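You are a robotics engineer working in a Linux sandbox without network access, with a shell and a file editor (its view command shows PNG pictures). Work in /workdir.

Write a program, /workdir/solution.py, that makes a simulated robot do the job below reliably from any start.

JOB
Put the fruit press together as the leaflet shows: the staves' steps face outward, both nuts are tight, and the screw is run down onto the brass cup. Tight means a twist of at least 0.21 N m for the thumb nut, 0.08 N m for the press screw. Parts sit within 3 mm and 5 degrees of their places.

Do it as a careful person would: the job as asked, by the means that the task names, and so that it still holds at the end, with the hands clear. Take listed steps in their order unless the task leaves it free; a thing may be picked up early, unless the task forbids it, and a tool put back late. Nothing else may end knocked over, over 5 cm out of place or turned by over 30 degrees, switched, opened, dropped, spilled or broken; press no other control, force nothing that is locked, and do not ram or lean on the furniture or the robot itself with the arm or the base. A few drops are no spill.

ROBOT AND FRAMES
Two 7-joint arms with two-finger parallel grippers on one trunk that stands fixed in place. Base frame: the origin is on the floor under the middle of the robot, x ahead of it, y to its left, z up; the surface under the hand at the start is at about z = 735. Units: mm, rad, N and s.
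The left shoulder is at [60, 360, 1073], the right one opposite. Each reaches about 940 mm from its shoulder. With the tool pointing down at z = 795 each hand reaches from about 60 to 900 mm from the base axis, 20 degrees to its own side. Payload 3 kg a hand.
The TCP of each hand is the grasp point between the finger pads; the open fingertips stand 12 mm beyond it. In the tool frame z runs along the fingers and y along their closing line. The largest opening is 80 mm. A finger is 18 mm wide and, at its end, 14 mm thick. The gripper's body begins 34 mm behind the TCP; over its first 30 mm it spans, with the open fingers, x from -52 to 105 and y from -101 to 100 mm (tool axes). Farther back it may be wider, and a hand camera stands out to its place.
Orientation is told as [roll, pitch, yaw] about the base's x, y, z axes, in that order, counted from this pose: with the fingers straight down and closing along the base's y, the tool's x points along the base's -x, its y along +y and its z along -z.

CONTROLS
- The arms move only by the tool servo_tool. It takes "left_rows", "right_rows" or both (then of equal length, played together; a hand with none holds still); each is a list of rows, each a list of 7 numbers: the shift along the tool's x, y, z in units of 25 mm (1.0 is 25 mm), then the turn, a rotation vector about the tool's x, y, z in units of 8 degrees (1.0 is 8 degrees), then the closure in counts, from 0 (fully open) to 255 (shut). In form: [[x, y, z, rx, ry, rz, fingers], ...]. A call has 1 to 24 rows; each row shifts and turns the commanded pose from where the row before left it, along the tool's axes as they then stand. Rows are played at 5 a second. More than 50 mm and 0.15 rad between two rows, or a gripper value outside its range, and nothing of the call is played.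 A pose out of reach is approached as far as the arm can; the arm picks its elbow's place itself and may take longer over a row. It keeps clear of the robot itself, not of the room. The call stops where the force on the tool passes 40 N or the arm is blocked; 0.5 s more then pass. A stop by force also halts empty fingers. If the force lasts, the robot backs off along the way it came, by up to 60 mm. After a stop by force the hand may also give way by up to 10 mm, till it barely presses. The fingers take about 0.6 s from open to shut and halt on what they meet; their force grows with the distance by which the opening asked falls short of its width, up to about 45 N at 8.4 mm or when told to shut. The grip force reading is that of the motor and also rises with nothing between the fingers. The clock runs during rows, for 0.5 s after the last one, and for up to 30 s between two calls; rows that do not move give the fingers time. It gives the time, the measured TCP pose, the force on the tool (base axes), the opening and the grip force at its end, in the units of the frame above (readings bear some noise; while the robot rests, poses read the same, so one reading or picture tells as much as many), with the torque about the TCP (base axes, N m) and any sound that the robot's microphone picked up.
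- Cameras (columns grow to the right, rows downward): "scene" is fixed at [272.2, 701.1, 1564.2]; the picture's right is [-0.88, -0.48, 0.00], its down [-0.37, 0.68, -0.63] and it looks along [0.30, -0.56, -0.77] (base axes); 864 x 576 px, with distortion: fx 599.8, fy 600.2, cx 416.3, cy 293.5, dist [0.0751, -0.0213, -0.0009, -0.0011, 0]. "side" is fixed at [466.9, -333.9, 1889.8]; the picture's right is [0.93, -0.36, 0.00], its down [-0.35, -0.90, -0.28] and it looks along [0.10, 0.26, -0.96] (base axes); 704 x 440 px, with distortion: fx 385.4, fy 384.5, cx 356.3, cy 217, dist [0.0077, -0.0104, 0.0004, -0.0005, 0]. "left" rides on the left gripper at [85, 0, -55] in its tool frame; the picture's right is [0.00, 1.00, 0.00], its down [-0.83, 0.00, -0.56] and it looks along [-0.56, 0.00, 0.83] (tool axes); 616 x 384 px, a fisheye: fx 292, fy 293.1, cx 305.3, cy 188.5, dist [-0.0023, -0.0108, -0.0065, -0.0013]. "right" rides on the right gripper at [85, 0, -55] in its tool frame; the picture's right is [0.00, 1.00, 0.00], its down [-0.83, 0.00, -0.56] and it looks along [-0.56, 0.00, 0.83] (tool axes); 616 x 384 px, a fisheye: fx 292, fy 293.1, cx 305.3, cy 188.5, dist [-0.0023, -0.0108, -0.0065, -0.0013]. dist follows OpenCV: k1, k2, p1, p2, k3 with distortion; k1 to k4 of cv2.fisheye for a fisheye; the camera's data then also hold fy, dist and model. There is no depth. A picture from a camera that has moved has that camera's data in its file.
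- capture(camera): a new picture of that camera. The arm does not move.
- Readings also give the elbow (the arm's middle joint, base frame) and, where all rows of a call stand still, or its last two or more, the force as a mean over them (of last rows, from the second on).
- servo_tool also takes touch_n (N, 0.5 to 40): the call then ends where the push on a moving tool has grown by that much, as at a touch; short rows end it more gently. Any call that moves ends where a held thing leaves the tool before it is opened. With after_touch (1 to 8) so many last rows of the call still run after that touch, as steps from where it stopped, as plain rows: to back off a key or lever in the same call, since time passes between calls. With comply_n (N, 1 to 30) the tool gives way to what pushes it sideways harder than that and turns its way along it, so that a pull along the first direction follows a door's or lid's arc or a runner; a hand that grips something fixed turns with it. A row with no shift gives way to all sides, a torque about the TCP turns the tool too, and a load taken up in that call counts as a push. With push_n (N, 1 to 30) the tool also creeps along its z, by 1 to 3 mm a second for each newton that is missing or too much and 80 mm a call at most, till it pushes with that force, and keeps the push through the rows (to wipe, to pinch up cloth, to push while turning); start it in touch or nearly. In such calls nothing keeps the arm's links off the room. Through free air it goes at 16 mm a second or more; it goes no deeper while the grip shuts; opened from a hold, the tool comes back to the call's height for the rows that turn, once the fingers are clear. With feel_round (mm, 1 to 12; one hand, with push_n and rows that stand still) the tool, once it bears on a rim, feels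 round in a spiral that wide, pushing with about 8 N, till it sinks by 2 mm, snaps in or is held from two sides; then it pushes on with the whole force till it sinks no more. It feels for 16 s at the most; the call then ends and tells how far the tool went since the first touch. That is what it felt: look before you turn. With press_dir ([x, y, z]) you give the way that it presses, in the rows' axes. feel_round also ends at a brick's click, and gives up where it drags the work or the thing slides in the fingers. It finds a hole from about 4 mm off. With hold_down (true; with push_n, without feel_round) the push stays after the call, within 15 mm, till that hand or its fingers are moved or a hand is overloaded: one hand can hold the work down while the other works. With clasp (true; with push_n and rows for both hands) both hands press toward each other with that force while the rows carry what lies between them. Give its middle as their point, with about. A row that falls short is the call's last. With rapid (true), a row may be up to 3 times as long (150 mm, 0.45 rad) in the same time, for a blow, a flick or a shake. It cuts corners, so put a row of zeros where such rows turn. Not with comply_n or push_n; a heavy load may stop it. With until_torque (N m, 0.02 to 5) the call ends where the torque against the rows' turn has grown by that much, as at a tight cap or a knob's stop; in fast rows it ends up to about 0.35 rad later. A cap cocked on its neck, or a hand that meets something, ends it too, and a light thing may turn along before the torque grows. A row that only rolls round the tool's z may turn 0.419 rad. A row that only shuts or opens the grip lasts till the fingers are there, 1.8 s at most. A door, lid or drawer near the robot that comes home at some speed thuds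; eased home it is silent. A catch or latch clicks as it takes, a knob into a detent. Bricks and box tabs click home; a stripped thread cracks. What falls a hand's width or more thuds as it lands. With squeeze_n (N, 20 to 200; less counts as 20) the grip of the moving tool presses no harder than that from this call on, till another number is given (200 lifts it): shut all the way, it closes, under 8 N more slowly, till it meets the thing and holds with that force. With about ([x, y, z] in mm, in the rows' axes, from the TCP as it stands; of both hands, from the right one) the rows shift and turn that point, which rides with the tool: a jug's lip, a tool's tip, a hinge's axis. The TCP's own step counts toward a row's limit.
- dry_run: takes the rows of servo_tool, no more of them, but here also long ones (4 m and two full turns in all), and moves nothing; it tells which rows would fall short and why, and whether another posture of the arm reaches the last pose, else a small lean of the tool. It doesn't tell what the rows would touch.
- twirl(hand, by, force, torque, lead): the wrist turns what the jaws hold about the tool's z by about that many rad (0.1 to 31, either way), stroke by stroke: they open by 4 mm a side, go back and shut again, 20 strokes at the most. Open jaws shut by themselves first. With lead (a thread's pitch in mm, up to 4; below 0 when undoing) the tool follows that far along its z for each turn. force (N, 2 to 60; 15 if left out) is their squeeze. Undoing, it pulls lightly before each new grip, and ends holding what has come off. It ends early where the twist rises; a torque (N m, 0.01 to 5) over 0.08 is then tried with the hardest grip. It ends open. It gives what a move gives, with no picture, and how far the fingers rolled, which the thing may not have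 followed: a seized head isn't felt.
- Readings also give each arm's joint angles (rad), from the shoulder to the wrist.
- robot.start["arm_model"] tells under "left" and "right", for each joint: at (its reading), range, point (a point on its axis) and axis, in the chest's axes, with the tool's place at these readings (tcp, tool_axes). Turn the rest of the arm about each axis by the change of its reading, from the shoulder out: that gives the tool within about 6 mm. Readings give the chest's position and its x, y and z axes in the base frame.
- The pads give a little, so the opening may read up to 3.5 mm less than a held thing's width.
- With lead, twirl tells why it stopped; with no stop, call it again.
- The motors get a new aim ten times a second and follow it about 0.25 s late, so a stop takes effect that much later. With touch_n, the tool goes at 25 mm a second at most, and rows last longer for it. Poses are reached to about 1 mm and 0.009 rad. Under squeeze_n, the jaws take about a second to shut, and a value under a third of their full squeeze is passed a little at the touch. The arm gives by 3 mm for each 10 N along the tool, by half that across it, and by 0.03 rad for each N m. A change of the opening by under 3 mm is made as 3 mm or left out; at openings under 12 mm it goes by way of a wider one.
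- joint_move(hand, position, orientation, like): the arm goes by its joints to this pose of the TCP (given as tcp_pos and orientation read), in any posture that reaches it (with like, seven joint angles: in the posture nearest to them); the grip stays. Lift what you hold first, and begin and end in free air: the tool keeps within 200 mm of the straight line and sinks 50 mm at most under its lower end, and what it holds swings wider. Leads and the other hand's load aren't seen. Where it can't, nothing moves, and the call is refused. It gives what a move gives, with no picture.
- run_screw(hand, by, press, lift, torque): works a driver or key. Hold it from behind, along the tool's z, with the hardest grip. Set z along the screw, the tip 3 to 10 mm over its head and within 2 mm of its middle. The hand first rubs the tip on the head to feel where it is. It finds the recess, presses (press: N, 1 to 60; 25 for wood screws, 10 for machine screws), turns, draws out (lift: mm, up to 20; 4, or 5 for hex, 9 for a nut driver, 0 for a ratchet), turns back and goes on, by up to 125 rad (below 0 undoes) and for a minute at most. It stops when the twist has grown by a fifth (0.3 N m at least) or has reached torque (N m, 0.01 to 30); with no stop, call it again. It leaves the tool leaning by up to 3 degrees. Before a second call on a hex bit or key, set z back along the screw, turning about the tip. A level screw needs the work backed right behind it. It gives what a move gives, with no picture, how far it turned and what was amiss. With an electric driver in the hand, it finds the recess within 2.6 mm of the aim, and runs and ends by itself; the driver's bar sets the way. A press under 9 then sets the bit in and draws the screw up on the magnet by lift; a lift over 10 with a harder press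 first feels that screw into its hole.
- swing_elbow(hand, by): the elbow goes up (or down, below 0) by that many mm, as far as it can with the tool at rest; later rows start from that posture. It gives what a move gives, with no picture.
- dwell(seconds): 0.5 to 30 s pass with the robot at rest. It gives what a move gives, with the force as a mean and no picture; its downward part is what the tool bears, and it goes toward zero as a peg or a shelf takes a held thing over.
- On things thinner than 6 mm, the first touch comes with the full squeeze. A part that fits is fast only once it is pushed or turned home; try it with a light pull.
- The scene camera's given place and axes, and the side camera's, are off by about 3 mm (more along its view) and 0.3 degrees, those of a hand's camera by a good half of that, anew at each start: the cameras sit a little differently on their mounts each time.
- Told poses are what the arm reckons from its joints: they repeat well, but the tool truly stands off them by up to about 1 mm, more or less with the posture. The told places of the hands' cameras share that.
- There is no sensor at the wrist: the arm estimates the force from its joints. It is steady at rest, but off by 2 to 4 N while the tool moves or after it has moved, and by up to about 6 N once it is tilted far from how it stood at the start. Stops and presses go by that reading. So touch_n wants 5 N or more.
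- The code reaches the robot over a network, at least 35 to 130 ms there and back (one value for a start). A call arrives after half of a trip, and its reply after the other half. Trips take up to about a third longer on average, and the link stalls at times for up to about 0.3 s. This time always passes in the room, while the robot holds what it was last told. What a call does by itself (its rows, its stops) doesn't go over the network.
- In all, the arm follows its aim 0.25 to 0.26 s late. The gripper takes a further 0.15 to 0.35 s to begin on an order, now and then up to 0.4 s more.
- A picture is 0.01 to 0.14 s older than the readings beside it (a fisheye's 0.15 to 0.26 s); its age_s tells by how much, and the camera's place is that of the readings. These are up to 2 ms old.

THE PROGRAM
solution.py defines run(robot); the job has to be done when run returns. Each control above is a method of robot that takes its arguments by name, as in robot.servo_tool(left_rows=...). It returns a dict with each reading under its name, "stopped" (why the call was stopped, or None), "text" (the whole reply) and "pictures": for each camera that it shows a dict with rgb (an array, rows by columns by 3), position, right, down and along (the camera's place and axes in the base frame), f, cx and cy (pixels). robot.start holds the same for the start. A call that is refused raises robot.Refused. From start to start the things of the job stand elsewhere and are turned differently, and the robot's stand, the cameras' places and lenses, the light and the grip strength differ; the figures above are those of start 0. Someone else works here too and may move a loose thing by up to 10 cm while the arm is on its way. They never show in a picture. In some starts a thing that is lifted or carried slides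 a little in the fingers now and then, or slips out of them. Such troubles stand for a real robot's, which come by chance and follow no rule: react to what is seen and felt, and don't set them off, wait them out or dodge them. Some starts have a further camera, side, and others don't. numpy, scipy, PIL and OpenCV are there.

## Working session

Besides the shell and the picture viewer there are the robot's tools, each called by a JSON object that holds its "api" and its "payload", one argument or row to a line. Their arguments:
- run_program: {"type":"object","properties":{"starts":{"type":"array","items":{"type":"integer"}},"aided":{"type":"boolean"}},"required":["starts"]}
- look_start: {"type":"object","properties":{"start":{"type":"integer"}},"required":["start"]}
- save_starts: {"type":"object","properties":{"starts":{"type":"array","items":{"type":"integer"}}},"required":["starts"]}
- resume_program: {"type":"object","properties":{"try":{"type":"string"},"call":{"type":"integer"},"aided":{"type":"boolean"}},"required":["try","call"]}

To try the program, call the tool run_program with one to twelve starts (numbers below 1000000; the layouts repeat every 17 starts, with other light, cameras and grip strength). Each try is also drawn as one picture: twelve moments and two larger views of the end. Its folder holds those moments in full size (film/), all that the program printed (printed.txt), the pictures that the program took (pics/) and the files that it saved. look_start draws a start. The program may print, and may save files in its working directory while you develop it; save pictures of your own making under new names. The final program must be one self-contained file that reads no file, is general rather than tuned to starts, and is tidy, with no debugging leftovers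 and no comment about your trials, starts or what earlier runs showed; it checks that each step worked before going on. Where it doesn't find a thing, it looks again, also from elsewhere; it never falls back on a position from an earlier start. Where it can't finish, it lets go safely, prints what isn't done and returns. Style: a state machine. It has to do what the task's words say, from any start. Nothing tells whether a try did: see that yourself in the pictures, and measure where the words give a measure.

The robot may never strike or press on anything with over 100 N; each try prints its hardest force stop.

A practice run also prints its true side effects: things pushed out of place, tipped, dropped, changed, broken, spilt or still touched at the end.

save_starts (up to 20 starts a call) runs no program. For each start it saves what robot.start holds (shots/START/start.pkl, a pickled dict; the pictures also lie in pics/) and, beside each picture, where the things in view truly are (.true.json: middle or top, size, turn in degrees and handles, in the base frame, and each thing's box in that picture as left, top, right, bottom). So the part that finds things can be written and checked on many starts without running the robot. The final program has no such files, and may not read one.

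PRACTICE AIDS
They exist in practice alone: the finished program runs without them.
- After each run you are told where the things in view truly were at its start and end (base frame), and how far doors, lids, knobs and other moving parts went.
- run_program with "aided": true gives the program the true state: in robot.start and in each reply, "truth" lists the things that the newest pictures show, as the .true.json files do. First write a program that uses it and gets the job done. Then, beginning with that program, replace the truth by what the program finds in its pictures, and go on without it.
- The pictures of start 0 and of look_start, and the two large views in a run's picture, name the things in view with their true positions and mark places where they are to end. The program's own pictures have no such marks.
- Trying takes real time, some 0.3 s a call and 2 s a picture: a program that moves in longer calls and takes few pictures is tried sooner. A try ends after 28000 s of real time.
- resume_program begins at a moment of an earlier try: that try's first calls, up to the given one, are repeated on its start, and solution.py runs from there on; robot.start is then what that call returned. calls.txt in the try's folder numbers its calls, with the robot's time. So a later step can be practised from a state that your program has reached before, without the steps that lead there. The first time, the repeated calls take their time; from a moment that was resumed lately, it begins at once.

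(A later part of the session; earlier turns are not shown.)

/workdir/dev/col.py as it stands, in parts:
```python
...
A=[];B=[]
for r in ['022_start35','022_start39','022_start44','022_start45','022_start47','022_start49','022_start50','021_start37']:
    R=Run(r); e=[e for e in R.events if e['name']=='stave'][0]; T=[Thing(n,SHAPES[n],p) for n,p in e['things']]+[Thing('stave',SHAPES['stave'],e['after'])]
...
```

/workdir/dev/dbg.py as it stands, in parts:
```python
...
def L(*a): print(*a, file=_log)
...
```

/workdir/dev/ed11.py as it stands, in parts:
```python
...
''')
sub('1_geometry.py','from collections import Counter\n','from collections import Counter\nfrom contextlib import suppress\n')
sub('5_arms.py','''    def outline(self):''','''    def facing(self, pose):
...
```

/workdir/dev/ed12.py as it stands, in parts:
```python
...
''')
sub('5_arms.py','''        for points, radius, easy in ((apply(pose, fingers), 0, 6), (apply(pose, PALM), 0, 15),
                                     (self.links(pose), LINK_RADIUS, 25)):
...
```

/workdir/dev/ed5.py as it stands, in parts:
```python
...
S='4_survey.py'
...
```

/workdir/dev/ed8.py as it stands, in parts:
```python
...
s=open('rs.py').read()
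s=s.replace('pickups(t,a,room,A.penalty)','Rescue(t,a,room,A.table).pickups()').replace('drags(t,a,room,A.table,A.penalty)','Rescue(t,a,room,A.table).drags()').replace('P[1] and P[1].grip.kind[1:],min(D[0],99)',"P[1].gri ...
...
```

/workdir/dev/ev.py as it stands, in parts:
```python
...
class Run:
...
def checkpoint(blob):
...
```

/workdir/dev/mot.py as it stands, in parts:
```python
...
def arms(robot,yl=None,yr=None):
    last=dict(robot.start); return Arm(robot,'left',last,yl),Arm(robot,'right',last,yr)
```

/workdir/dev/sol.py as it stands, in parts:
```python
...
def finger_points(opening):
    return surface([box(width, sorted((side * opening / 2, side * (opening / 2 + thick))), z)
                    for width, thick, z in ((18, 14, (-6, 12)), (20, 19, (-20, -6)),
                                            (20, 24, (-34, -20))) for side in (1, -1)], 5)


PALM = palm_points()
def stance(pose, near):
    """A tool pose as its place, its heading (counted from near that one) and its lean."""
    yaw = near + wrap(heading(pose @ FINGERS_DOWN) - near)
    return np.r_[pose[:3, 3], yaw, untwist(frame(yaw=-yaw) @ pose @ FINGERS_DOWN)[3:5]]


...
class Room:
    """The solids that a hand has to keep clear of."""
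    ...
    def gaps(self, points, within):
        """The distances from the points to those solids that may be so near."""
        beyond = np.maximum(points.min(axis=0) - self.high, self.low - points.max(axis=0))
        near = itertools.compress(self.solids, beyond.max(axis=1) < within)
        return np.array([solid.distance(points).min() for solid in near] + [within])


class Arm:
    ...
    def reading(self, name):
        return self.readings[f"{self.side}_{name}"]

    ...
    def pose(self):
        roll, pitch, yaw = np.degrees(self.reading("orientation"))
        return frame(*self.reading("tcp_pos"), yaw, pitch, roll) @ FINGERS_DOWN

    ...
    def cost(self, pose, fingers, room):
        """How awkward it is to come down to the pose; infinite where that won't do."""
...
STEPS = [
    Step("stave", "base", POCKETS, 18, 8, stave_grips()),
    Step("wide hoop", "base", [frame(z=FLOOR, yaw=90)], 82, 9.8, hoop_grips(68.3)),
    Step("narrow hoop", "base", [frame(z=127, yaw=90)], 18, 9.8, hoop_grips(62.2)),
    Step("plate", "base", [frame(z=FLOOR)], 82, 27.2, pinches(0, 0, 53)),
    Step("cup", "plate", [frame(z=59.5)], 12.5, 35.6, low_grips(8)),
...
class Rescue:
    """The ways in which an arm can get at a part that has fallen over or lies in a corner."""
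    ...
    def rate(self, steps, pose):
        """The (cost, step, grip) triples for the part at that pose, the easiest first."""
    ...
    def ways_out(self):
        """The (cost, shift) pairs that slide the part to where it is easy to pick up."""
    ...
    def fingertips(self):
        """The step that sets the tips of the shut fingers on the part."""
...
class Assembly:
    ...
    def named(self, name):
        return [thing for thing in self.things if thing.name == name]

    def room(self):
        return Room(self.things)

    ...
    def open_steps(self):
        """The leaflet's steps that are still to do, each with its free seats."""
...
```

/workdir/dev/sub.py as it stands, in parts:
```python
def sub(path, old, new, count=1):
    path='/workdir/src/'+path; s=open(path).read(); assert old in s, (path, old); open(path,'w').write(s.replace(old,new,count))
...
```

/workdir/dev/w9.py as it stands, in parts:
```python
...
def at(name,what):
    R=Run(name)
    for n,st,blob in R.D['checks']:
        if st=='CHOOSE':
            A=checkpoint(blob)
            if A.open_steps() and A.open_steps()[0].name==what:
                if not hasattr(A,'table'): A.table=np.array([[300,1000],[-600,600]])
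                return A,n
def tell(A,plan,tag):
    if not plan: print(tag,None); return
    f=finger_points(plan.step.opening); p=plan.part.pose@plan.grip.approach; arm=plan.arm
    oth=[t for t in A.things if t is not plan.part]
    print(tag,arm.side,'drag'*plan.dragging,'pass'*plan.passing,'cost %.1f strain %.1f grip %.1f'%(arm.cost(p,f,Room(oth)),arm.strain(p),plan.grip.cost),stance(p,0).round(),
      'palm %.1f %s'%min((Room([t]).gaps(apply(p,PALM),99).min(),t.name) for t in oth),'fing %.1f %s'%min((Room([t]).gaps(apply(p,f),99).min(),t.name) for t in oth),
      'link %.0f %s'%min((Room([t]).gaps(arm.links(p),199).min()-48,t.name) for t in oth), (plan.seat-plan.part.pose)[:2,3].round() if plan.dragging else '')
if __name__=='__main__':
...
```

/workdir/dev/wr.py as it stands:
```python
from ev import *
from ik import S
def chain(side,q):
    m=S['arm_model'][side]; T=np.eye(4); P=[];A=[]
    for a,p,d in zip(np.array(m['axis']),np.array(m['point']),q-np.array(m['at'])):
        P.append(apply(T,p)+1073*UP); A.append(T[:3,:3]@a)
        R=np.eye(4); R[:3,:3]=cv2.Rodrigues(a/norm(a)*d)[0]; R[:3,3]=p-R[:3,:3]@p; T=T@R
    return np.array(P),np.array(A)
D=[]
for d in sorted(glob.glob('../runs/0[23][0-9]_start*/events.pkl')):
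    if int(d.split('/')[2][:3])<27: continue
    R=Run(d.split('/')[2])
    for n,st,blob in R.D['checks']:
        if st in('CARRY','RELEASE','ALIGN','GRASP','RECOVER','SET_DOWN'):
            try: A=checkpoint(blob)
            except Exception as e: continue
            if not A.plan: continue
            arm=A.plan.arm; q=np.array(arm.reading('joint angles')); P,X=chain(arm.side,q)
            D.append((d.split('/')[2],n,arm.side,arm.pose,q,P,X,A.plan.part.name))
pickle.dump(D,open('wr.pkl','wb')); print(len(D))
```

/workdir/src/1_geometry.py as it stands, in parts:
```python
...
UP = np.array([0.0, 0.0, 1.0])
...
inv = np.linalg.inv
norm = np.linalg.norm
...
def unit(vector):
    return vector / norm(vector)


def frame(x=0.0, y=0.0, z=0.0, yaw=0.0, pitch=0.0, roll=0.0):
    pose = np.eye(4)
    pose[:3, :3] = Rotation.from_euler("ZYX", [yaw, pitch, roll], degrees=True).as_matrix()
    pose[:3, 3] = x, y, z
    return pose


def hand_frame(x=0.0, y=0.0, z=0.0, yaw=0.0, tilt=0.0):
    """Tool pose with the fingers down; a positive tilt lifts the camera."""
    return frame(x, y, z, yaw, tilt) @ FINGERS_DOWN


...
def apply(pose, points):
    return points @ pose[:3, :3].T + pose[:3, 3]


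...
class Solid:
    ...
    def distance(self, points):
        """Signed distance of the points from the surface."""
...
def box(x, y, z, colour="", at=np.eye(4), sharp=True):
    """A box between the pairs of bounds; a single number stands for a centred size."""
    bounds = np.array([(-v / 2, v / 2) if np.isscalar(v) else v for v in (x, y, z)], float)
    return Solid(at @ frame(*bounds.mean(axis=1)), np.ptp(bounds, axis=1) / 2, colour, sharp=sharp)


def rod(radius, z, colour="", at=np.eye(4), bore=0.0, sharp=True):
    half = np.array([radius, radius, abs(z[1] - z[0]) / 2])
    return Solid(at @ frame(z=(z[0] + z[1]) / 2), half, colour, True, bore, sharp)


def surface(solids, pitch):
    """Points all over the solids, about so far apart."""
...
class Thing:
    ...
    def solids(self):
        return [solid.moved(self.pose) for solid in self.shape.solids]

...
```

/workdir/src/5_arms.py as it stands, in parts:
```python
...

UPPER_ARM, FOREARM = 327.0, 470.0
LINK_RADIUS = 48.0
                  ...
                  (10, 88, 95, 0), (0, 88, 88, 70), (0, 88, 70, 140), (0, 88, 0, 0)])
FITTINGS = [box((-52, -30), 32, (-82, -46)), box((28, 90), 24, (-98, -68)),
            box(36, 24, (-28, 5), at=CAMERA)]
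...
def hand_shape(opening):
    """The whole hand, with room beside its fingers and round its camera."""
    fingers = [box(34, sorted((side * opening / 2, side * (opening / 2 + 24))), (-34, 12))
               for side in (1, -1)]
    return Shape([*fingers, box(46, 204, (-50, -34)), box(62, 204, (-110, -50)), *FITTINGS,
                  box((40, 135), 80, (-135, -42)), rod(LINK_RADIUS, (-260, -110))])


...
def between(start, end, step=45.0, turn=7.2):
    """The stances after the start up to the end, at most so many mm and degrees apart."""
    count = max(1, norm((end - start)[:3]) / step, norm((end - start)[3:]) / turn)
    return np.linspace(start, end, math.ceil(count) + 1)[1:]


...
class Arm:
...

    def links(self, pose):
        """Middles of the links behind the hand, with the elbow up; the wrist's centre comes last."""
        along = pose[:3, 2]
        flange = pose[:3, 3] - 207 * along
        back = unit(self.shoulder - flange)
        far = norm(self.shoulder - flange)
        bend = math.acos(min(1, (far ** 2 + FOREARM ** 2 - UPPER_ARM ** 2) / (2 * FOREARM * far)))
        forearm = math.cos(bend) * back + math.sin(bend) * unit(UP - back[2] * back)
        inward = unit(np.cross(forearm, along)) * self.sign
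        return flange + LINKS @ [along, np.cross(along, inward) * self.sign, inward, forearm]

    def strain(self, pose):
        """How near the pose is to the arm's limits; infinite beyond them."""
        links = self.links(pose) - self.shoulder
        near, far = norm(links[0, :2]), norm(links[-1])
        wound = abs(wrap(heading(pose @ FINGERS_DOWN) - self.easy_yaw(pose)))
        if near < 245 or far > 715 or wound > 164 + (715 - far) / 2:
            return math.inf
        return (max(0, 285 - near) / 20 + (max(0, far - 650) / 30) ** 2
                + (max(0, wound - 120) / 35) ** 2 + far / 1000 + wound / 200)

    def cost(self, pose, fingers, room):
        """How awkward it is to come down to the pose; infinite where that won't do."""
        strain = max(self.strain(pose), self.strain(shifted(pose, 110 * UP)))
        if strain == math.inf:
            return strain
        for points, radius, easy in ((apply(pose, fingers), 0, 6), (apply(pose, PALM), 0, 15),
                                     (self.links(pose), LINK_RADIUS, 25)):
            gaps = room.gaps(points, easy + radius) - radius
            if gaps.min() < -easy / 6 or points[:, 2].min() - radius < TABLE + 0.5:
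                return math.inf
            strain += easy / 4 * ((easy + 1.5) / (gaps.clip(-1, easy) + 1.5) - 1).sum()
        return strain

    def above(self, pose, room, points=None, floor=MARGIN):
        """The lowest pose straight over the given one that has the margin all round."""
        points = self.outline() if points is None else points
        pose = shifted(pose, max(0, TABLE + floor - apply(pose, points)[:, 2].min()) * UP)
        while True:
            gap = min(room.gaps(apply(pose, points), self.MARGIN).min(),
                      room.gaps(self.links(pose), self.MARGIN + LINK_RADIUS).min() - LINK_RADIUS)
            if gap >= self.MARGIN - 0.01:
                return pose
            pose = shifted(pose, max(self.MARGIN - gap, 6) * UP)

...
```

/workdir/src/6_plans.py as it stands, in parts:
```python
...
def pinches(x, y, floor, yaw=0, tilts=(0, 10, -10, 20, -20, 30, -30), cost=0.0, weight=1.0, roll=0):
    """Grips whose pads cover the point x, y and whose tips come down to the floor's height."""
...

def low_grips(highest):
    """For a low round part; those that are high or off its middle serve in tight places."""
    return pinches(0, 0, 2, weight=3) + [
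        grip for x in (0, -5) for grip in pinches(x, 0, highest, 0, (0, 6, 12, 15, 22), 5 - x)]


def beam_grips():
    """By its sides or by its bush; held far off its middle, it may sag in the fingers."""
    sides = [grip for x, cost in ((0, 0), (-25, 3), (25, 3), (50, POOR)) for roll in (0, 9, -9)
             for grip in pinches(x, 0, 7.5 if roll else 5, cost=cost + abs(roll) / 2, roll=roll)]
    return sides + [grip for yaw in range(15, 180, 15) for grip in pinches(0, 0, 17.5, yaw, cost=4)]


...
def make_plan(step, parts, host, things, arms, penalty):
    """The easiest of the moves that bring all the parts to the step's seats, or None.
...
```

View /workdir/out/a.png

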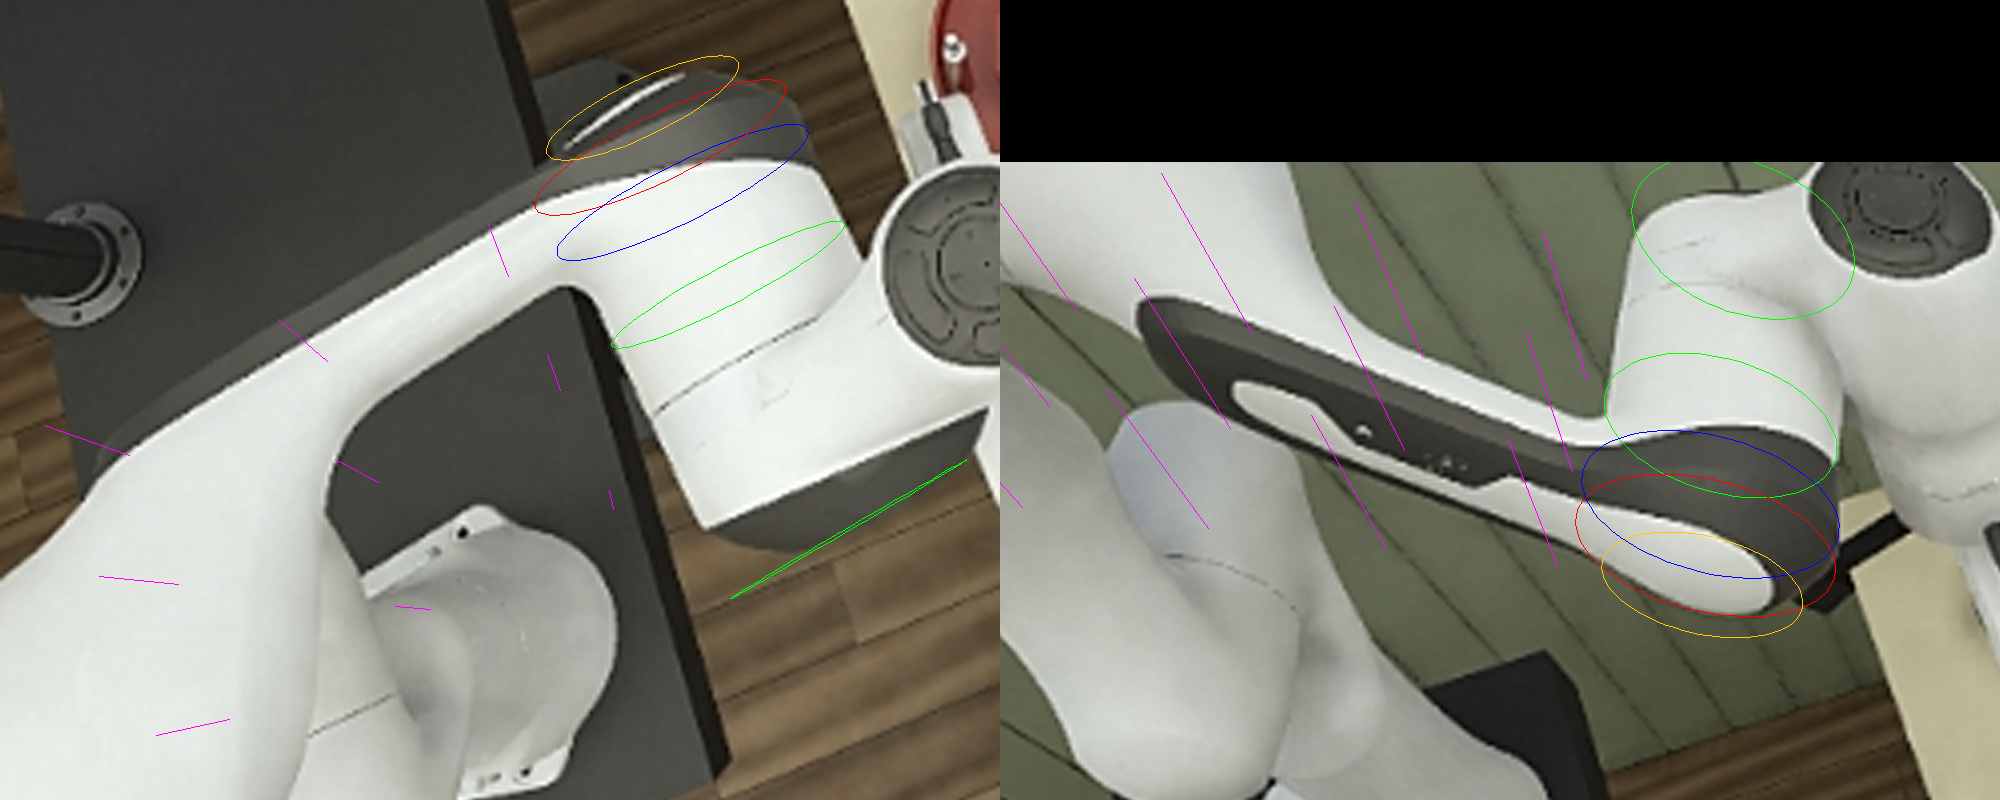

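```bash
cd /workdir/dev && cat > wr6.py <<'E'
from ev import *
from ik import S
exec(open('wr.py').read().split('D=[]')[0].split('from ik import S')[1])
def rep(name,ns):
    R=Run(name)
    for n,st,blob in R.D['checks']:
        if n not in ns: continue
        ns=[x for x in ns if x!=n]
        A=checkpoint(blob); arm=A.plan.arm; q=np.array(arm.reading('joint angles')); P,X=chain(arm.side,q); sg=arm.sign
        P=P+(arm.pose[:3,3]-207*arm.pose[:3,2]-P[6])*0
        F=np.eye(4); F[:3,2]=-sg*X[5]; fa=X[4]*np.sign(X[4]@(P[3]-P[5])); F[:3,0]=fa; F[:3,1]=np.cross(F[:3,2],F[:3,0]); F[:3,3]=P[5]
        if F[2,1]<0: F[:3,1]*=-1
        print(name,n,st,stance(arm.pose,0).round(),np.degrees(q).round(),'wrist',P[5].round(),'flange err',(arm.pose[:3,3]-207*arm.pose[:3,2]-P[6]).round())
        for t in A.things:
            pts=surface(t.solids(),3); L=apply(inv(F),pts)
            d=np.minimum(rod(48,(-45,122)).distance(L),box((0,230),80,(70,112)).distance(L)); i=d.argmin()
            if d[i]<25: print('   ',t.name,d[i].round(1),L[i].round(),pts[i].round())
rep('032_start63',[267,268]); rep('030_start62',[379,383]); rep('022_start44',[256]); rep('030_start55',[253]); rep('030_start57',[262])
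E
python3 wr6.py; grep -n "^[A-Z_]* after" ../runs/032_start63/log.txt | head
```

```text
032_start63 267 RECOVER [ 857. -283.  789.   29.   -0.  -13.] [  9.  63.  -7.  65.  16.  41. -34.] wrist [ 730. -297.  973.] flange err [-21. -11. 105.]
    base -0.5 [-35. -32. 103.] [ 744. -191.  939.]
030_start62 379 SET_DOWN [ 675. -201.  835.   94.   -1.   51.] [  8.  49.  24.  89. -63.  85. -35.] wrist [ 613.  -90. 1021.] flange err [-8. 83. 68.]
    base -5.9 [ -8. -41. 113.] [524. -86. 939.]
030_start62 383 GIVE_UP [ 677. -200.  834.   94.   -1.   51.] [  9.  49.  23.  88. -63.  85. -36.] wrist [ 614.  -89. 1020.] flange err [-7. 83. 67.]
    base -5.8 [ -6. -42. 113.] [524. -86. 939.]
022_start44 256 CARRY [823.  18. 758. 140.  -0.  15.] [  12.   81.   27.   40.  -27.   48. -190.] wrist [709.  94. 936.] flange err [-21.  17. 104.]
    base 5.4 [-31. -36. 127.] [653. -23. 895.]
    stave 13.8 [-15. -60. 100.] [645.  13. 880.]
    stave 7.8 [-25. -50.  12.] [702.  82. 880.]
    stave 10.5 [-35. -47.  42.] [695.  51. 880.]
    stave 10.7 [-30. -50.  75.] [673.  26. 880.]
    stave 19.5 [  8. -67.  -1.] [675. 112. 880.]
    stave 7.8 [-20. -52.   5.] [700.  90. 880.]
    narrow hoop 9.0 [-25. -51.   0.] [707.  92. 879.]
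030_start55 253 CARRY [818. -88. 756. 150.   0.   6.] [  13.   78.   19.   41.  -27.   60. -121.] wrist [ 723. -120.  957.] flange err [ -9.   5. 107.]
    base 0.7 [ 46. -40.  69.] [638. -90. 936.]
    stave 21.2 [-48. -49. 128.] [682.  -4. 880.]
    stave 18.7 [-33. -58. 116.] [672. -22. 880.]
    stave 21.2 [-21. -66. 109.] [663. -36. 879.]
    narrow hoop 20.5 [-31. -61. 104.] [676. -35. 879.]
030_start57 262 CARRY [ 853. -144.  750.   30.    0.  -10.] [ 13.  78.   4.  42.  -1.  50. -16.] wrist [ 737. -183.  938.] flange err [-15. -10. 106.]
    stave 17.0 [-16. -63. 100.] [694. -87. 880.]
    stave 17.1 [-17. -63. 109.] [693. -79. 880.]
    stave 19.6 [ -5. -67.  69.] [ 691. -121.  880.]
    narrow hoop 13.8 [-32. -53.  76.] [ 718. -105.  880.]
1:CHOOSE after #261 cpu 1
3:REACH after #261 cpu 12
7:DRAG after #265 cpu 12
11:RECOVER after #267 cpu 12
14:CHOOSE after #269 cpu 13
16:REACH after #269 cpu 24
20:DRAG after #273 cpu 24
24:RECOVER after #275 cpu 24
27:EXAMINE after #277 cpu 24
33:CHOOSE after #284 cpu 50
```

```bash
cd /workdir/dev && cat > wr7.py <<'E'
from w9 import *
DR=surface([rod(48,(-45,122)),box((0,230),76,(70,112))],12); NK=surface([rod(46,(-45,100))],12)
def frames(arm,pose,sw=0):
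    along=pose[:3,2]; fl=pose[:3,3]-207*along; back=unit(arm.shoulder-fl); far=norm(arm.shoulder-fl)
    bend=math.acos(min(1,(far**2+470**2-327**2)/(2*470*far))); up=unit(UP-back[2]*back); side=np.cross(up,-back)*arm.sign
    w=fl
    fo=math.cos(bend)*back+math.sin(bend)*up
    for _ in range(3):
        inw=unit(np.cross(fo,along))*arm.sign; w=fl+88*np.cross(along,inw)*arm.sign
        b=unit(arm.shoulder-w); d=norm(arm.shoulder-w); u=unit(UP-b[2]*b); s=np.cross(u,-b)*arm.sign
        # angle between the line to the shoulder and the axis of joint 5
        be=math.acos(min(1,(d*d+393**2-327**2)/(2*393*d)))-math.atan2(82.5,384)
        fo=math.cos(be)*b+math.sin(be)*(u*math.cos(math.radians(sw))+s*math.sin(math.radians(sw)))
    F=np.eye(4); F[:3,0]=fo; F[:3,2]=inw; F[:3,1]=np.cross(inw,fo); F[:3,3]=w; return F,d
if __name__=='__main__':
  A,n=at(sys.argv[1],'cup'); cup=A.named('cup')[0]; room=Room([t for t in A.things if t is not cup]); f=finger_points(51.6)
  rng=np.random.default_rng(0)
  for arm in A.arms:
   for sw in (0,25):
    def ev(v):
        pose=frame(*cup.pose[:3,3],v[0])@hand_frame(v[1],0,v[2]+6*math.cos(math.radians(v[3]))+9*math.sin(math.radians(abs(v[3]))),0,v[3])@frame(roll=v[4])@frame(z=-6)
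        F,d=frames(arm,pose,sw)
        if d>716: return -100-(d-716),0,0,d
        p=room.gaps(apply(pose,PALM),30).min(); l=room.gaps(apply(F,DR),30).min()
        return min(p,l),p,l,d
    lo=np.array([-180,-5,2,-35,-8]); hi=np.array([180,5,8,35,8]); P=rng.uniform(lo,hi,(1500,5)); S=[(ev(v),v) for v in P]; S.sort(key=lambda s:-s[0][0])
    out=[]
    for r,v in S[:5]:
        for k in range(200):
            u=np.clip(v+rng.normal(0,[6,1,1,3,2])*(1-k/220),lo,hi); q=ev(u)
            if q[0]>r[0]: r,v=q,u
        out.append((r,v))
    for r,v in sorted(out,key=lambda s:-s[0][0])[:3]: print(arm.side,sw,np.round(r,1),v.round(1))
E
time python3 wr7.py 030_start61
```

```text
left 0 [  3.2   3.2   8.4 715.8] [136.9  -4.5   7.7  16.3  -4.8]
left 0 [  0.2   0.2   2.2 710.9] [140.6   5.    7.6  13.6  -3.5]
left 0 [  0.    0.1   0.  702.7] [166.6   5.    7.6  14.6  -3.1]
left 25 [  3.    3.    4.3 711.5] [134.1  -4.    8.   18.3  -4.5]
left 25 [  2.4   2.4   3.3 715.9] [134.7  -2.7   4.   15.8  -3.6]
left 25 [ -0.2  -0.2  -0.2 713.5] [143.8   2.8   7.3  12.1   0. ]
right 0 [ -0.6  -0.6  -0.5 704.7] [ 47.3   1.8   6.1 -30.8  -7.5]
right 0 [ -0.8  -0.6  -0.8 712.7] [ 30.3   3.9   6.8 -22.2  -7.1]
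right 0 [ -1.1  -1.1  -1.1 714.3] [-167.4   -2.2    3.2   19.4    5.4]
right 25 [ -0.4  -0.3  -0.4 705.7] [-172.1    2.8    7.6   19.9    8. ]
right 25 [ -0.5  -0.5  -0.4 716. ] [ 48.4  -3.    8.  -22.3  -6.6]
right 25 [ -1.   -1.   -1.  710.6] [ 64.5  -0.6   7.2 -34.7  -5.4]
real	0m18.188s
user	0m18.291s
sys	0m0.084s
```

```bash
cd /workdir && sed -n 399,440p runs/030_start61/log.txt | cut -c1-200; for r in 020_start27 022_start44; do grep -A14 "===== cup" runs/$r/log.txt | cut -c1-170; done
```

```text
===== cup left grip [-3.4 0.0 21.9 0.0 0.0 15.0] () seat [0 0 60 0 0 -10]
REACH after #281 cpu 80
  #282 t558 l 24  [761.2 36.0 915.0 -158.2 -0.3 9.8] F[-0.9 0.1 0.9] Tz -0.1 w 51.0  
  #283 t561 l 14  [823.9 17.9 801.3 -220.0 -0.1 14.8] F[1.6 0.5 1.0] Tz -0.01 w 51.0  
    @284 cup m0.76 [-0.5 0.2 0.0 0.0 0.0 0.0] -> [821.3 19.5 735.0 140.0]
GRASP after #285 cpu 80
  #286 t564 l 11 touch_n=8 [823.8 18.0 756.2 -219.9 -0.1 14.8] F[0.8 0.4 0.3] Tz 0.05 w 51.0  
    @287 cup m0.52 [0.2 0.0 0.0 0.0 0.0 0.0] -> [821.1 19.6 735.0 140.0]
  #288 t566 l 1  [824.3 17.6 756.1 -220.0 0.0 15.2] F[0.9 0.8 -0.5] Tz -0.09 w 35.5  
CARRY after #288 cpu 80
  #289 t567 l 4  [824.2 18.4 780.2 -220.0 0.1 15.2] F[-0.8 1.0 0.7] Tz 0.05 w 0.0  stopped in row 4 (left hand): the held thing left the tool
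  !!! the cup has slipped out of the fingers
RECOVER after #289 cpu 80
  #290 t569 l 1  [824.2 18.3 780.2 -220.0 -0.0 15.2] F[-0.8 1.0 0.7] Tz 0.05 w 51.8  
  #291 t571 l 5  [824.4 18.5 825.0 -220.0 -0.0 15.2] F[2.1 0.0 -0.3] Tz 0.0 w 51.8  
SEARCH after #291 cpu 80
  #293 t576 l 24  [749.7 51.6 975.0 -65.9 0.3 11.2] F[0.5 0.9 -1.3] Tz 0.0 w 79.8  
  #294 t578 l 8  [729.6 61.0 1014.6 -24.0 0.3 10.0] F[0.8 -0.9 -1.3] Tz 0.14 w 79.8  
  #296 t581 l 11  [734.3 21.4 1015.6 36.1 -0.1 10.1] F[-0.5 1.3 -0.6] Tz 0.07 w 79.8  
  #298 t584 l 19  [747.0 54.2 1014.5 -24.0 -0.4 9.8] F[-1.0 -1.3 -0.5] Tz -0.2 w 79.8  left hand out of reach, approached as far as the arm can: row 9 (row 9: the arm is stretched; short by 3.0 mm and
  #299 t587 l 11  [762.8 84.2 1015.2 -84.4 0.2 10.3] F[-0.3 0.0 0.0] Tz -0.01 w 79.8  
    @300 cup m0.20 [0.0 0.0 0.0 0.0 -0.0 0.0] -> [821.6 20.5 758.3 139.9]
    @292 HUNT4 cup r0.74 [821 21 743]  lean 2 [0.0 -0.0 1.0] [0.74 0.55]
EXAMINE after #300 cpu 89
  #301 t599 l 17  [805.3 36.4 869.9 -153.1 -0.0 2.3] F[0.5 -2.0 -0.4] Tz 0.15 w 79.8  left hand out of reach, approached as far as the arm can: row 11 (row 11: the arm is stretched; short by 17.0 mm a
  #302 t600 l 5  [804.9 36.2 867.9 -153.9 0.0 2.1] F[-1.1 0.4 -0.9] Tz 0.03 w 79.8  left hand out of reach, approached as far as the arm can: row 1 (row 1: the arm is stretched; short by 21.0 mm and 0
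  !!! the left arm was stopped on its way
RECOVER after #302 cpu 89
  #303 t601 l 1  [805.0 36.3 867.9 -153.9 0.0 2.1] F[-1.1 0.3 -0.9] Tz 0.04 w 51.8  
  #304 t602 l 5  [803.9 36.6 912.5 -153.9 0.0 2.1] F[0.6 -1.7 -0.6] Tz 0.02 w 51.8  
SEARCH after #304 cpu 89
  #305 t608 l 24  [402.0 560.6 1128.8 -0.1 -0.2 -0.1] F[1.2 -0.5 -0.3] Tz -0.13 w 51.8  
  #306 t611 l 13  [625.5 429.9 1109.5 -15.2 -0.1 10.0] F[-0.1 -0.2 0.7] Tz -0.09 w 51.8  
  #309 t613 l 7  [405.0 429.1 1130.1 -14.7 0.1 15.0] F[-0.5 1.4 -0.8] Tz -0.09 w 51.8  
  #312 t616 l 9  [404.7 150.7 1130.4 -15.1 0.1 15.0] F[0.3 0.6 -0.2] Tz 0.03 w 51.8  
  #315 t618 l 7  [624.6 150.4 1109.7 -15.1 -0.1 10.3] F[0.9 -0.3 -1.7] Tz -0.04 w 51.8  
    @307 HUNT8 cup r0.80 [820 21 744]  lean 1 [0.0 -0.0 1.0] [0.80 0.69]
EXAMINE after #317 cpu 105
  #318 t636 r 8  [399.3 -559.4 1130.1 -0.2 -0.1 0.2] F[1.6 0.9 -1.1] Tz 0.05 w 28.0  
  #319 t640 l 24  [802.8 35.1 871.3 -158.8 0.3 1.2] F[1.8 -0.2 1.2] Tz 0.03 w 79.8  left hand out of reach, approached as far as the arm can: row 22 (row 22: the arm is stretched; short by 10.0 mm and
  #320 t641 l 5  [802.3 33.9 868.1 -159.3 0.2 1.2] F[1.5 -0.7 -1.0] Tz 0.0 w 79.8  left hand out of reach, approached as far as the arm can: row 1 (row 1: the arm is stretched; short by 21.0 mm and 0.
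  !!! the left arm was stopped on its way
===== cup left grip [-3.4 0.0 21.9 0.0 0.0 15.0] 0 seat [0 0 60 0 0 10]
REACH after #219 cpu 71
  #220 t459 l 24  [773.2 31.2 902.6 -170.2 0.1 10.5] F[-0.3 0.3 1.8] Tz -0.03 w 51.0  
  #221 t462 l 11  [823.5 16.9 800.9 -220.0 -0.0 15.0] F[-1.4 -1.1 0.7] Tz 0.03 w 51.0  
    @222 cup m0.77 [0.5 -0.5 0.0 0.0 0.0 0.0] -> [821.2 19.4 735.0 140.0]
GRASP after #223 cpu 71
  #224 t465 l 11 touch_n=8 [823.3 17.5 756.9 -220.0 0.0 15.0] F[-1.0 -1.2 -0.4] Tz 0.07 w 51.0  
    @225 cup m0.64 [0.1 -0.2 0.0 0.0 0.0 0.0] -> [821.2 19.7 735.0 140.0]
  #226 t467 l 1  [823.5 17.7 757.4 -220.0 0.0 15.1] F[-0.3 -1.1 -0.2] Tz 0.04 w 35.5  
CARRY after #226 cpu 71
  #227 t468 l 4  [823.6 17.5 780.8 -220.0 -0.0 15.1] F[0.0 -0.7 -2.5] Tz -0.07 w 35.5  
  #228 t474 l 24  [701.8 53.2 926.3 -96.8 -0.4 14.0] F[0.7 -2.9 1.4] Tz -0.03 w 35.5  
  #229 t478 l 16  [645.7 69.7 911.0 -39.6 -0.2 13.8] F[1.0 -0.9 0.6] Tz -0.02 w 35.5  
ALIGN after #229 cpu 71
    @230 cup(held) m0.60 [0.0 0.1 0.7 -0.1 0.8 -0.0] -> [0.0 0.1 0.7 -0.1 0.8 -0.0]
===== cup left grip [-3.4 0.0 21.9 0.0 0.0 15.0] 0 seat [0 0 60 0 0 -10]
REACH after #249 cpu 80
  #250 t486 l 24  [772.5 32.2 902.3 -170.1 -0.3 10.5] F[-1.8 0.1 2.1] Tz -0.08 w 51.2  
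  #251 t489 l 11  [823.5 18.0 801.1 -220.1 0.1 14.9] F[-0.2 0.6 1.0] Tz -0.19 w 51.2  
    @252 cup m0.79 [-0.3 -0.0 0.0 0.0 0.0 0.0] -> [821.1 20.1 735.0 140.0]
GRASP after #253 cpu 81
  #254 t492 l 11 touch_n=8 [823.4 18.5 757.6 -220.1 0.1 14.9] F[-0.5 0.5 2.0] Tz -0.13 w 51.2  
    @255 cup m0.66 [0.0 0.2 0.0 0.0 0.0 0.0] -> [820.9 20.0 735.0 140.0]
  #256 t494 l 1  [823.4 18.2 757.5 -220.1 -0.2 14.7] F[-0.7 0.4 1.8] Tz -0.13 w 35.5  
CARRY after #256 cpu 81
  #257 t495 l 4  [823.2 18.3 780.7 -220.1 -0.2 14.7] F[-1.7 -0.2 0.0] Tz -0.15 w 35.5  
  #258 t501 l 24  [706.2 53.6 925.7 -113.6 0.1 14.9] F[1.7 0.1 0.8] Tz -0.09 w 35.5  
  #259 t505 l 16  [646.2 71.5 907.6 -59.5 -0.1 14.3] F[0.2 0.6 1.8] Tz 0.03 w 35.5  
ALIGN after #259 cpu 81
  #261 t506 l 2  [649.7 82.7 909.9 -59.1 -0.1 14.3] F[0.0 -0.9 0.4] Tz -0.17 w 35.5  
```

```bash
cd /workdir/dev && python3 - <<'E'
from sub import *
between('5_arms.py','    def links(self, pose):','        wound = abs(', '''    def wrist(self, pose, forearm=None):
        """The wrist's centre, if the forearm leaves it that way or else toward the shoulder."""
        along = pose[:3, 2]
        flange = pose[:3, 3] - FLANGE * along
        return flange + 88 * across(self.shoulder - flange if forearm is None else forearm, along)

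    def links(self, pose):
        """Points within the links behind the hand, with the elbow up."""
        back = self.shoulder - self.wrist(pose)
        cosine = (back @ back + FOREARM ** 2 - UPPER_ARM ** 2) / (2 * FOREARM * norm(back))
        rise = math.acos(min(1, cosine)) - ELBOW_OFFSET
        forearm = math.cos(rise) * unit(back) + math.sin(rise) * across(UP, unit(back))
        inward = self.sign * unit(np.cross(forearm, pose[:3, 2]))
        joint = np.c_[forearm, np.cross(inward, forearm), inward, self.wrist(pose, forearm)]
        return np.vstack([apply(pose, NECK), apply(joint, WRIST)])

    def strain(self, pose):
        """How near the pose is to the arm's limits; infinite beyond them."""
        near = norm((pose[:3, 3] - FLANGE * pose[:3, 2] - self.shoulder)[:2])
        far = norm(self.wrist(pose) - self.shoulder)
''')
between('5_arms.py','UPPER_ARM, FOREARM','FITTINGS =','''UPPER_ARM, FOREARM, FLANGE = 327.0, 393.0, 207.0
ELBOW_OFFSET = 0.21     # rad, between the forearm's axis and the line to the elbow
SKIN = 20.0             # how far the links reach beyond the points that stand for them
NECK = surface([rod(28, (-240, -120))], 20)
WRIST = surface([rod(28, (-30, 102)), box((0, 240), 36, (88, 92)), box((200, 300), 56, (-20, 80))], 20)
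''')
sub('5_arms.py','rod(LINK_RADIUS, (-260, -110))','rod(48, (-260, -110))')
sub('5_arms.py','(self.links(pose), LINK_RADIUS, 25)','(self.links(pose), SKIN, 25)')
sub('5_arms.py','self.MARGIN + LINK_RADIUS).min() - LINK_RADIUS)','self.MARGIN + SKIN).min() - SKIN)')
sub('1_geometry.py','def frame(','''def across(vector, axis):
    """The direction of the vector's part that is square to the unit axis."""
    return unit(vector - (vector @ axis) * axis)


def frame(''')
E
cd .. && ./build.sh && cd dev && grep -n "LINK_RADIUS\|across" ../src/*.py | head -20; sed -i 's/199).min()-48/199).min()-SKIN/' w9.py
(python3 w10.py 0 > ../out/p0.txt & python3 w10.py 1 > ../out/p1.txt; wait); sort -n ../out/p0.txt ../out/p1.txt | tee ../out/after.txt; python3 w9.py 030_start61:cup 030_start63:beam
```

```text
../src/1_geometry.py:37:def across(vector, axis):
../src/3_vision.py:38:        across, down = np.moveaxis((pixels - self.centre) / self.focal, -1, 0)
../src/3_vision.py:39:        return ((np.hypot(across, down) < 1.0) & (pixels[..., 1] > 3)
../src/3_vision.py:40:                & (down < 0.63 - 0.2 * across ** 2))
../src/3_vision.py:58:    """The edges of a thing that one view should show, and the contrast across each."""
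../src/3_vision.py:86:        across = self.pixels[:, None] + self.normals[:, None] * offsets[:, None]
../src/3_vision.py:87:        profile = sum(view.sample(across + k * along[:, None]) for k in (-1, 0, 1)) / 3
../src/3_vision.py:94:        """How far each edge has moved across itself since the sighting was made, in pixels."""
../src/5_arms.py:144:        return flange + 88 * across(self.shoulder - flange if forearm is None else forearm, along)
../src/5_arms.py:151:        forearm = math.cos(rise) * unit(back) + math.sin(rise) * across(UP, unit(back))
../src/6_plans.py:174:# Where a fallen part may be held, best first: its width there, and frames whose y runs across it.
 0 022_start51 stav 5/1 wide 1/4 narr 2/1 plat 0/2 cup 12/1 beam 5/1 nut 1/1 scre 1/1
 1 022_start35 stav 1/4 wide 1/2 narr 2/1 plat 1/2 cup 0/3 beam 9/1 nut 0/1 scre 1/1
 2 022_start53 stav 1/4 wide 1/3 narr 2/1 plat 0/2 cup 0/3 beam 3/1 nut 1/1 scre 1/1
 3 030_start54 stav 2/10 wide 1/2 narr 2/1 plat 0/3 cup 1/3 beam 1/1 nut 2/1 scre 1/4
 4 030_start55 stav 1/2 wide 1/1 narr 2/1 plat 0/2 cup 17/1 beam 5/1 nut 1/1 scre 1/1
 5 030_start56 stav 1/4 wide 2/1 narr 1/1 plat 0/1 cup 0/2 beam 1/1 nut 0/1 scre 1/1
 6 030_start57 stav 3/1 wide 1/2 narr 1/1 plat 0/2 cup 16/1 beam 4/1 nut 14/1 scre 1/1
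 7 030_start58 stav 2/1 wide 1/1 narr 2/1 plat 0/2 cup 1/2 beam 1/1 nut 2/1 scre 0/1
 8 030_start59 stav 2/4 wide 1/2 narr 2/1 plat 1/2 cup 1/3 beam 5/1 nut 1/1 scre 1/1
 9 030_start60 stav 1/3 wide 1/1 narr 2/1 plat 0/2 cup 0/3 beam 6/1 nut 0/1 scre 1/1
10 022_start44 stav 2/3 wide 2/1 narr 2/1 plat 1/2 cup 211/1 beam 2/1 nut 1/1 scre 1/2
11 022_start45 stav 2/1 wide 1/1 narr 1/1 plat 0/2 cup 4/2 beam 5/1 nut 0/1 scre 1/1
12 030_start63 stav 5/1 wide 2/1 narr 3/1 plat 0/2 cup 1/4 beam 999/999 nut 1/1 scre 1/1
13 030_start64 stav 2/1 wide 1/1 narr 2/1 plat 0/2 cup 1/2 beam 1/1 nut 1/1 scre 1/1
14 030_start65 stav 3/2 wide 2/1 narr 1/1 plat 0/2 cup 1/3 beam 1/1 nut 1/1 scre 1/1
15 022_start49 stav 1/2 wide 1/1 narr 1/1 plat 0/2 cup 0/2 beam 5/1 nut 1/1 scre 0/1
16 022_start50 stav 2/1 wide 1/1 narr 1/1 plat 0/2 cup 0/3 beam 1/1 nut 1/1 scre 1/1
030_start61 281 [821.  20.] base [648.  68.] leaflet [878. 127.] 0
  direct left   cost 207.0 strain 7.1 grip 5.6 [820.  21. 757. 130.   0.  15.] palm -1.7 base fing 20.7 base link 6 base 
  rescue None
  3 s
030_start63 261 [ 838. -214.] base [ 652. -169.] leaflet [ 907. -110.] 3
  direct right   cost 11.8 strain 2.9 grip 35.5 [ 843. -266.  757.  -85.    9.   20.] palm 7.3 leaflet fing 33.0 leaflet link 16 base 
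  rescue right drag  cost 4.4 strain 1.2 grip 1.6 [ 847. -282.  767.   60.    0.  -25.] palm 7.4 base fing 52.1 leaflet link 31 base [ -21. -118.]
  11 s
```

```bash
cd /workdir/dev && cat > w11.py <<'E'
from w9 import *
name,what=sys.argv[1].split(':'); A,n=at(name,what); part=[p for p in A.named(what) if p not in A.fitted][0]; step=A.open_steps()[0]
oth=[t for t in A.things if t is not part]; room=Room(oth)
def show(arm,p,f,c):
    print('  ',arm.side,'cost %.0f strain %.1f'%(c,arm.strain(p)),stance(p,0).round(),'palm %.1f %s'%min((Room([t]).gaps(apply(p,PALM),99).min(),t.name) for t in oth),'link %.0f %s'%min((Room([t]).gaps(arm.links(p),199).min()-SKIN,t.name) for t in oth))
f=finger_points(step.opening)
print('direct')
L=sorted([(arm.cost(part.pose@frame(yaw=y)@g.approach,f,room)+g.cost,i,y,k) for k,arm in enumerate(A.arms) for i,g in enumerate(step.grips) for y in range(0,360,5)])
for c,i,y,k in L[:8]: show(A.arms[k],part.pose@frame(yaw=y)@step.grips[i].approach,f,c)
for arm in A.arms:
    R=Rescue(part,arm,room,A.table); S=R.rate([R.fingertips()],part.pose)
    print('tips')
    for c,s,g in S[:4]: show(arm,part.pose@g.pose,f,c)
    t=time.time(); print([(round(c,1),w[:2].round()) for c,w in sorted(R.ways_out(),key=first)[:8]],time.time()-t)
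E
python3 w11.py 030_start61:cup
```

```text
direct
   left cost 187 strain 7.2 [824.  18. 757. 135.  -0.  15.] palm 2.5 base link 1 base
   left cost 213 strain 7.1 [820.  21. 757. 130.   0.  15.] palm -1.7 base link 6 base
   left cost 230 strain 6.6 [820.  21. 757. 135.  -0.  15.] palm -0.9 base link 3 base
   left cost 675 strain 6.1 [820.  21. 757. 140.  -0.  15.] palm -2.0 base link -1 base
   left cost 763 strain 6.7 [824.  18. 757. 140.  -0.  15.] palm 0.8 base link -1 base
   left cost inf strain inf [821.  20. 749.   0.   0.   0.] palm 3.9 wide hoop link 1 base
   right cost inf strain inf [821.  20. 749.   0.   0.   0.] palm 3.9 wide hoop link 29 stave
   left cost inf strain inf [821.  20. 749.   5.   0.   0.] palm 1.9 base link 1 base
tips
   left cost 734 strain 6.3 [822.  18. 766. 120.   0.  25.] palm -2.0 stave link -1 narrow hoop
   left cost inf strain inf [821.  20. 764.   0.   0.   0.] palm 6.0 stave link 4 base
   left cost inf strain inf [816.  20. 765.   0.   0.  12.] palm 16.8 stave link 20 base
   left cost inf strain inf [826.  20. 765.   0.   0. -12.] palm -0.8 wide hoop link -19 base
[(np.float64(8.9), array([-242., -140.])), (np.float64(9.2), array([-100.,  173.])), (np.float64(9.4), array([-214., -180.])), (np.float64(12.2), array([-180., -214.])), (np.float64(13.1), array([-68., 188.]))] 3.9615535736083984
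tips
   right cost inf strain inf [821.  20. 764.   0.   0.   0.] palm 6.0 stave link 33 base
   right cost inf strain inf [816.  20. 765.   0.   0.  12.] palm 16.8 stave link 25 base
   right cost inf strain inf [826.  20. 765.   0.   0. -12.] palm -0.8 wide hoop link 6 base
   right cost inf strain inf [819.  20. 766.   0.   0.  25.] palm 19.0 leaflet link 2 base
[(np.float64(7.3), array([ -68., -188.])), (np.float64(7.3), array([ -35., -197.])), (np.float64(7.4), array([-120., -208.])), (np.float64(7.6), array([-154., -184.])), (np.float64(7.9), array([-214., -180.])), (np.float64(8.0), array([-242., -140.])), (np.float64(10.0), array([  -0., -160.])), (np.float64(10.8), array([  28., -158.]))] 4.270391941070557
```

```bash
cd /workdir/dev && cat > w12.py <<'E'
from w9 import *
for a in sys.argv[1:]:
  name,what=a.split(':'); A,n=at(name,'stave'); step=[s for s in STEPS if s.name==what][0]
  for part in A.named(what):
    oth=[t for t in A.things if t is not part]; room=Room(oth)
    def show(arm,p,f,c):
        print('  ',arm.side,'cost %.0f strain %.1f'%(c,arm.strain(p)),stance(p,0).round(),'palm %.1f %s'%min((Room([t]).gaps(apply(p,PALM),99).min(),t.name) for t in oth),'link %.0f %s'%min((Room([t]).gaps(arm.links(p),199).min()-SKIN,t.name) for t in oth))
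    f=finger_points(step.opening)
    print(a)
    L=sorted([(arm.cost(part.pose@frame(yaw=y)@g.approach,f,room)+g.cost,i,y,k) for k,arm in enumerate(A.arms) for i,g in enumerate(step.grips) for y in range(0,360,int(part.shape.period or 10))])
    for c,i,y,k in L[:3]: show(A.arms[k],part.pose@frame(yaw=y)@step.grips[i].approach,f,c)
E
python3 w12.py 030_start61:cup 030_start63:beam 030_start55:cup 030_start57:cup 022_start51:cup 030_start57:nut
```

```text
030_start61:cup
   left cost 169 strain 7.1 [820.  21. 757. 130.   0.  15.] palm -1.9 base link 5 base
   left cost 185 strain 5.2 [820.  22. 757. 130.  -0.  22.] palm -1.7 base link 7 base
   left cost 185 strain 5.7 [823.  18. 757. 130.  -0.  22.] palm -1.6 base link 5 base
030_start63:beam
   right cost 48 strain 2.9 [ 843. -266.  757.  -85.    9.   20.] palm 7.3 leaflet link 16 base
   right cost 48 strain 3.4 [ 843. -267.  757.  -86.    8.   30.] palm 3.8 leaflet link 49 base
   right cost 103 strain 4.0 [ 837. -217.  767.  -98.   -0.   30.] palm -0.7 base link 16 base
030_start55:cup
   right cost 14 strain 5.4 [817. -89. 756. 150.   0.   6.] palm 33.0 base link 15 base
   right cost 16 strain 5.4 [817. -88. 757. 130.   0.  12.] palm 26.5 base link 13 base
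   right cost 16 strain 5.2 [817. -89. 756. 160.   0.   6.] palm 32.1 base link 12 base
030_start57:cup
   right cost 6 strain 5.2 [ 852. -144.  750.   30.   -0.  -10.] palm 16.2 base link 49 base
   right cost 6 strain 5.6 [ 852. -144.  750. -170.   -0.   10.] palm 30.7 leaflet link 48 base
   right cost 6 strain 5.6 [ 852. -144.  750. -180.    0.   10.] palm 30.2 leaflet link 49 base
022_start51:cup
   right cost 11 strain 0.6 [ 610. -288.  755.   80.    0.    0.] palm 5.4 base link 28 screw
   right cost 11 strain 2.1 [ 610. -288.  755. -100.    0.    0.] palm 7.3 base link 28 screw
   right cost 12 strain 0.6 [ 610. -288.  755.   70.    0.    0.] palm 5.4 base link 28 screw
030_start57:nut
   right cost 1 strain 0.5 [ 563. -511.  749.   41.    0.    0.] palm 52.2 plate link 75 screw
   right cost 1 strain 0.7 [ 563. -511.  749.   71.    0.    0.] palm 52.6 block link 75 screw
   right cost 1 strain 0.8 [ 563. -511.  749.  101.    0.    0.] palm 52.2 block link 75 screw
030_start57:nut
   right cost 14 strain 1.4 [ 564. -260.  756.  -81.    0.    6.] palm 10.6 screw link 14 screw
   right cost 17 strain 1.4 [ 564. -259.  755.  -81.    0.    0.] palm 3.4 base link 24 screw
   right cost 18 strain 1.4 [ 563. -255.  756.  -81.    0.    6.] palm 9.3 base link 17 screw
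```

```bash
cd /workdir/dev && python3 - <<'E'
from sub import *
between('6_plans.py','def low_grips(','def beam_grips','''def low_grips(highest):
    """For a low round part; those that are high, off its middle or askew serve in tight places."""
    return pinches(0, 0, 2, weight=3) + [
        grip for x, roll in ((0, 0), (-5, 0), (-5, 5), (-5, -5))
        for grip in pinches(x, 0, highest, 0, (0, 6, 12, 16, 22), 5 - x + abs(roll), roll=roll)]


''')
sub('6_plans.py','period or 10)','period or 5)')
E
cd .. && ./build.sh && cd dev && python3 w11.py 030_start61:cup | head -8; time python3 -c "
from w9 import *
A,n=at('030_start61','cup'); t=time.time(); step=A.open_steps()[0]; print(len(step.grips))
p=make_plan(step,A.named('cup'),*A.named(step.host),A.things,A.arms,A.penalty); tell(A,p,''); print(time.time()-t)"
```

```text
direct
   left cost 133 strain 6.5 [824.  19. 757. 144.   5.  16.] palm 0.8 base link 7 narrow hoop
   left cost 138 strain 7.4 [823.  17. 757. 130.  -0.  16.] palm 1.8 base link 4 base
   left cost 194 strain 6.8 [823.  18. 757. 135.   0.  16.] palm 1.9 base link 2 base
   left cost 197 strain 6.0 [824.  19. 757. 149.   5.  16.] palm -0.2 base link 5 base
   left cost 231 strain 6.8 [820.  21. 757. 130.  -0.  16.] palm -1.8 base link 7 base
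   left cost 289 strain 6.2 [820.  21. 757. 135.   0.  16.] palm -1.9 base link 3 base
   left cost 312 strain 5.6 [824.  19. 757. 154.   5.  16.] palm -0.5 base link 1 base
27
 left   cost 117.2 strain 6.5 grip 15.6 [824.  19. 757. 144.   5.  16.] palm 0.8 base fing 22.1 leaflet link 7 narrow hoop 
6.920895338058472
real	0m8.670s
user	0m8.769s
sys	0m0.084s
```

```bash
cd /workdir/dev && python3 - <<'E'
from sub import *
sub('5_arms.py','''        forearm = math.cos(rise) * unit(back) + math.sin(rise) * across(UP, unit(back))
''','''        elbow = across(np.array([0, 0.12 * self.sign, 1]), unit(back))
        forearm = math.cos(rise) * unit(back) + math.sin(rise) * elbow
''')
sub('5_arms.py','with the elbow up."""\n        back','with the elbow up and a little out."""\n        back')
sub('6_plans.py','(0, 6, 12, 16, 22), 5 - x + abs(roll)','(0, 6, 12, 15, 22), 5 - x + 2 * abs(roll)')
E
cd .. && ./build.sh && cd dev && python3 w11.py 030_start61:cup | head -6; python3 w9.py 022_start44:cup | head -2
```

```text
direct
   left cost 156 strain 6.4 [824.  19. 757. 149.   5.  15.] palm 0.6 base link 4 base
   left cost 218 strain 7.1 [820.  21. 757. 130.   0.  15.] palm -1.7 base link 5 base
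   left cost 236 strain 6.0 [824.  19. 757. 154.   5.  15.] palm 0.4 base link 1 base
   left cost 239 strain 6.6 [820.  21. 757. 135.  -0.  15.] palm -0.9 base link 2 base
   left cost 285 strain 7.2 [824.  18. 757. 135.  -0.  15.] palm 2.5 base link -0 base
022_start44 249 [821.  20.] base [648.  69.] leaflet [884. 127.] 0
  direct left   cost 146.2 strain 6.4 grip 20.6 [824.  19. 757. 149.   5.  15.] palm 0.1 base fing 30.0 leaflet link 3 base 
```

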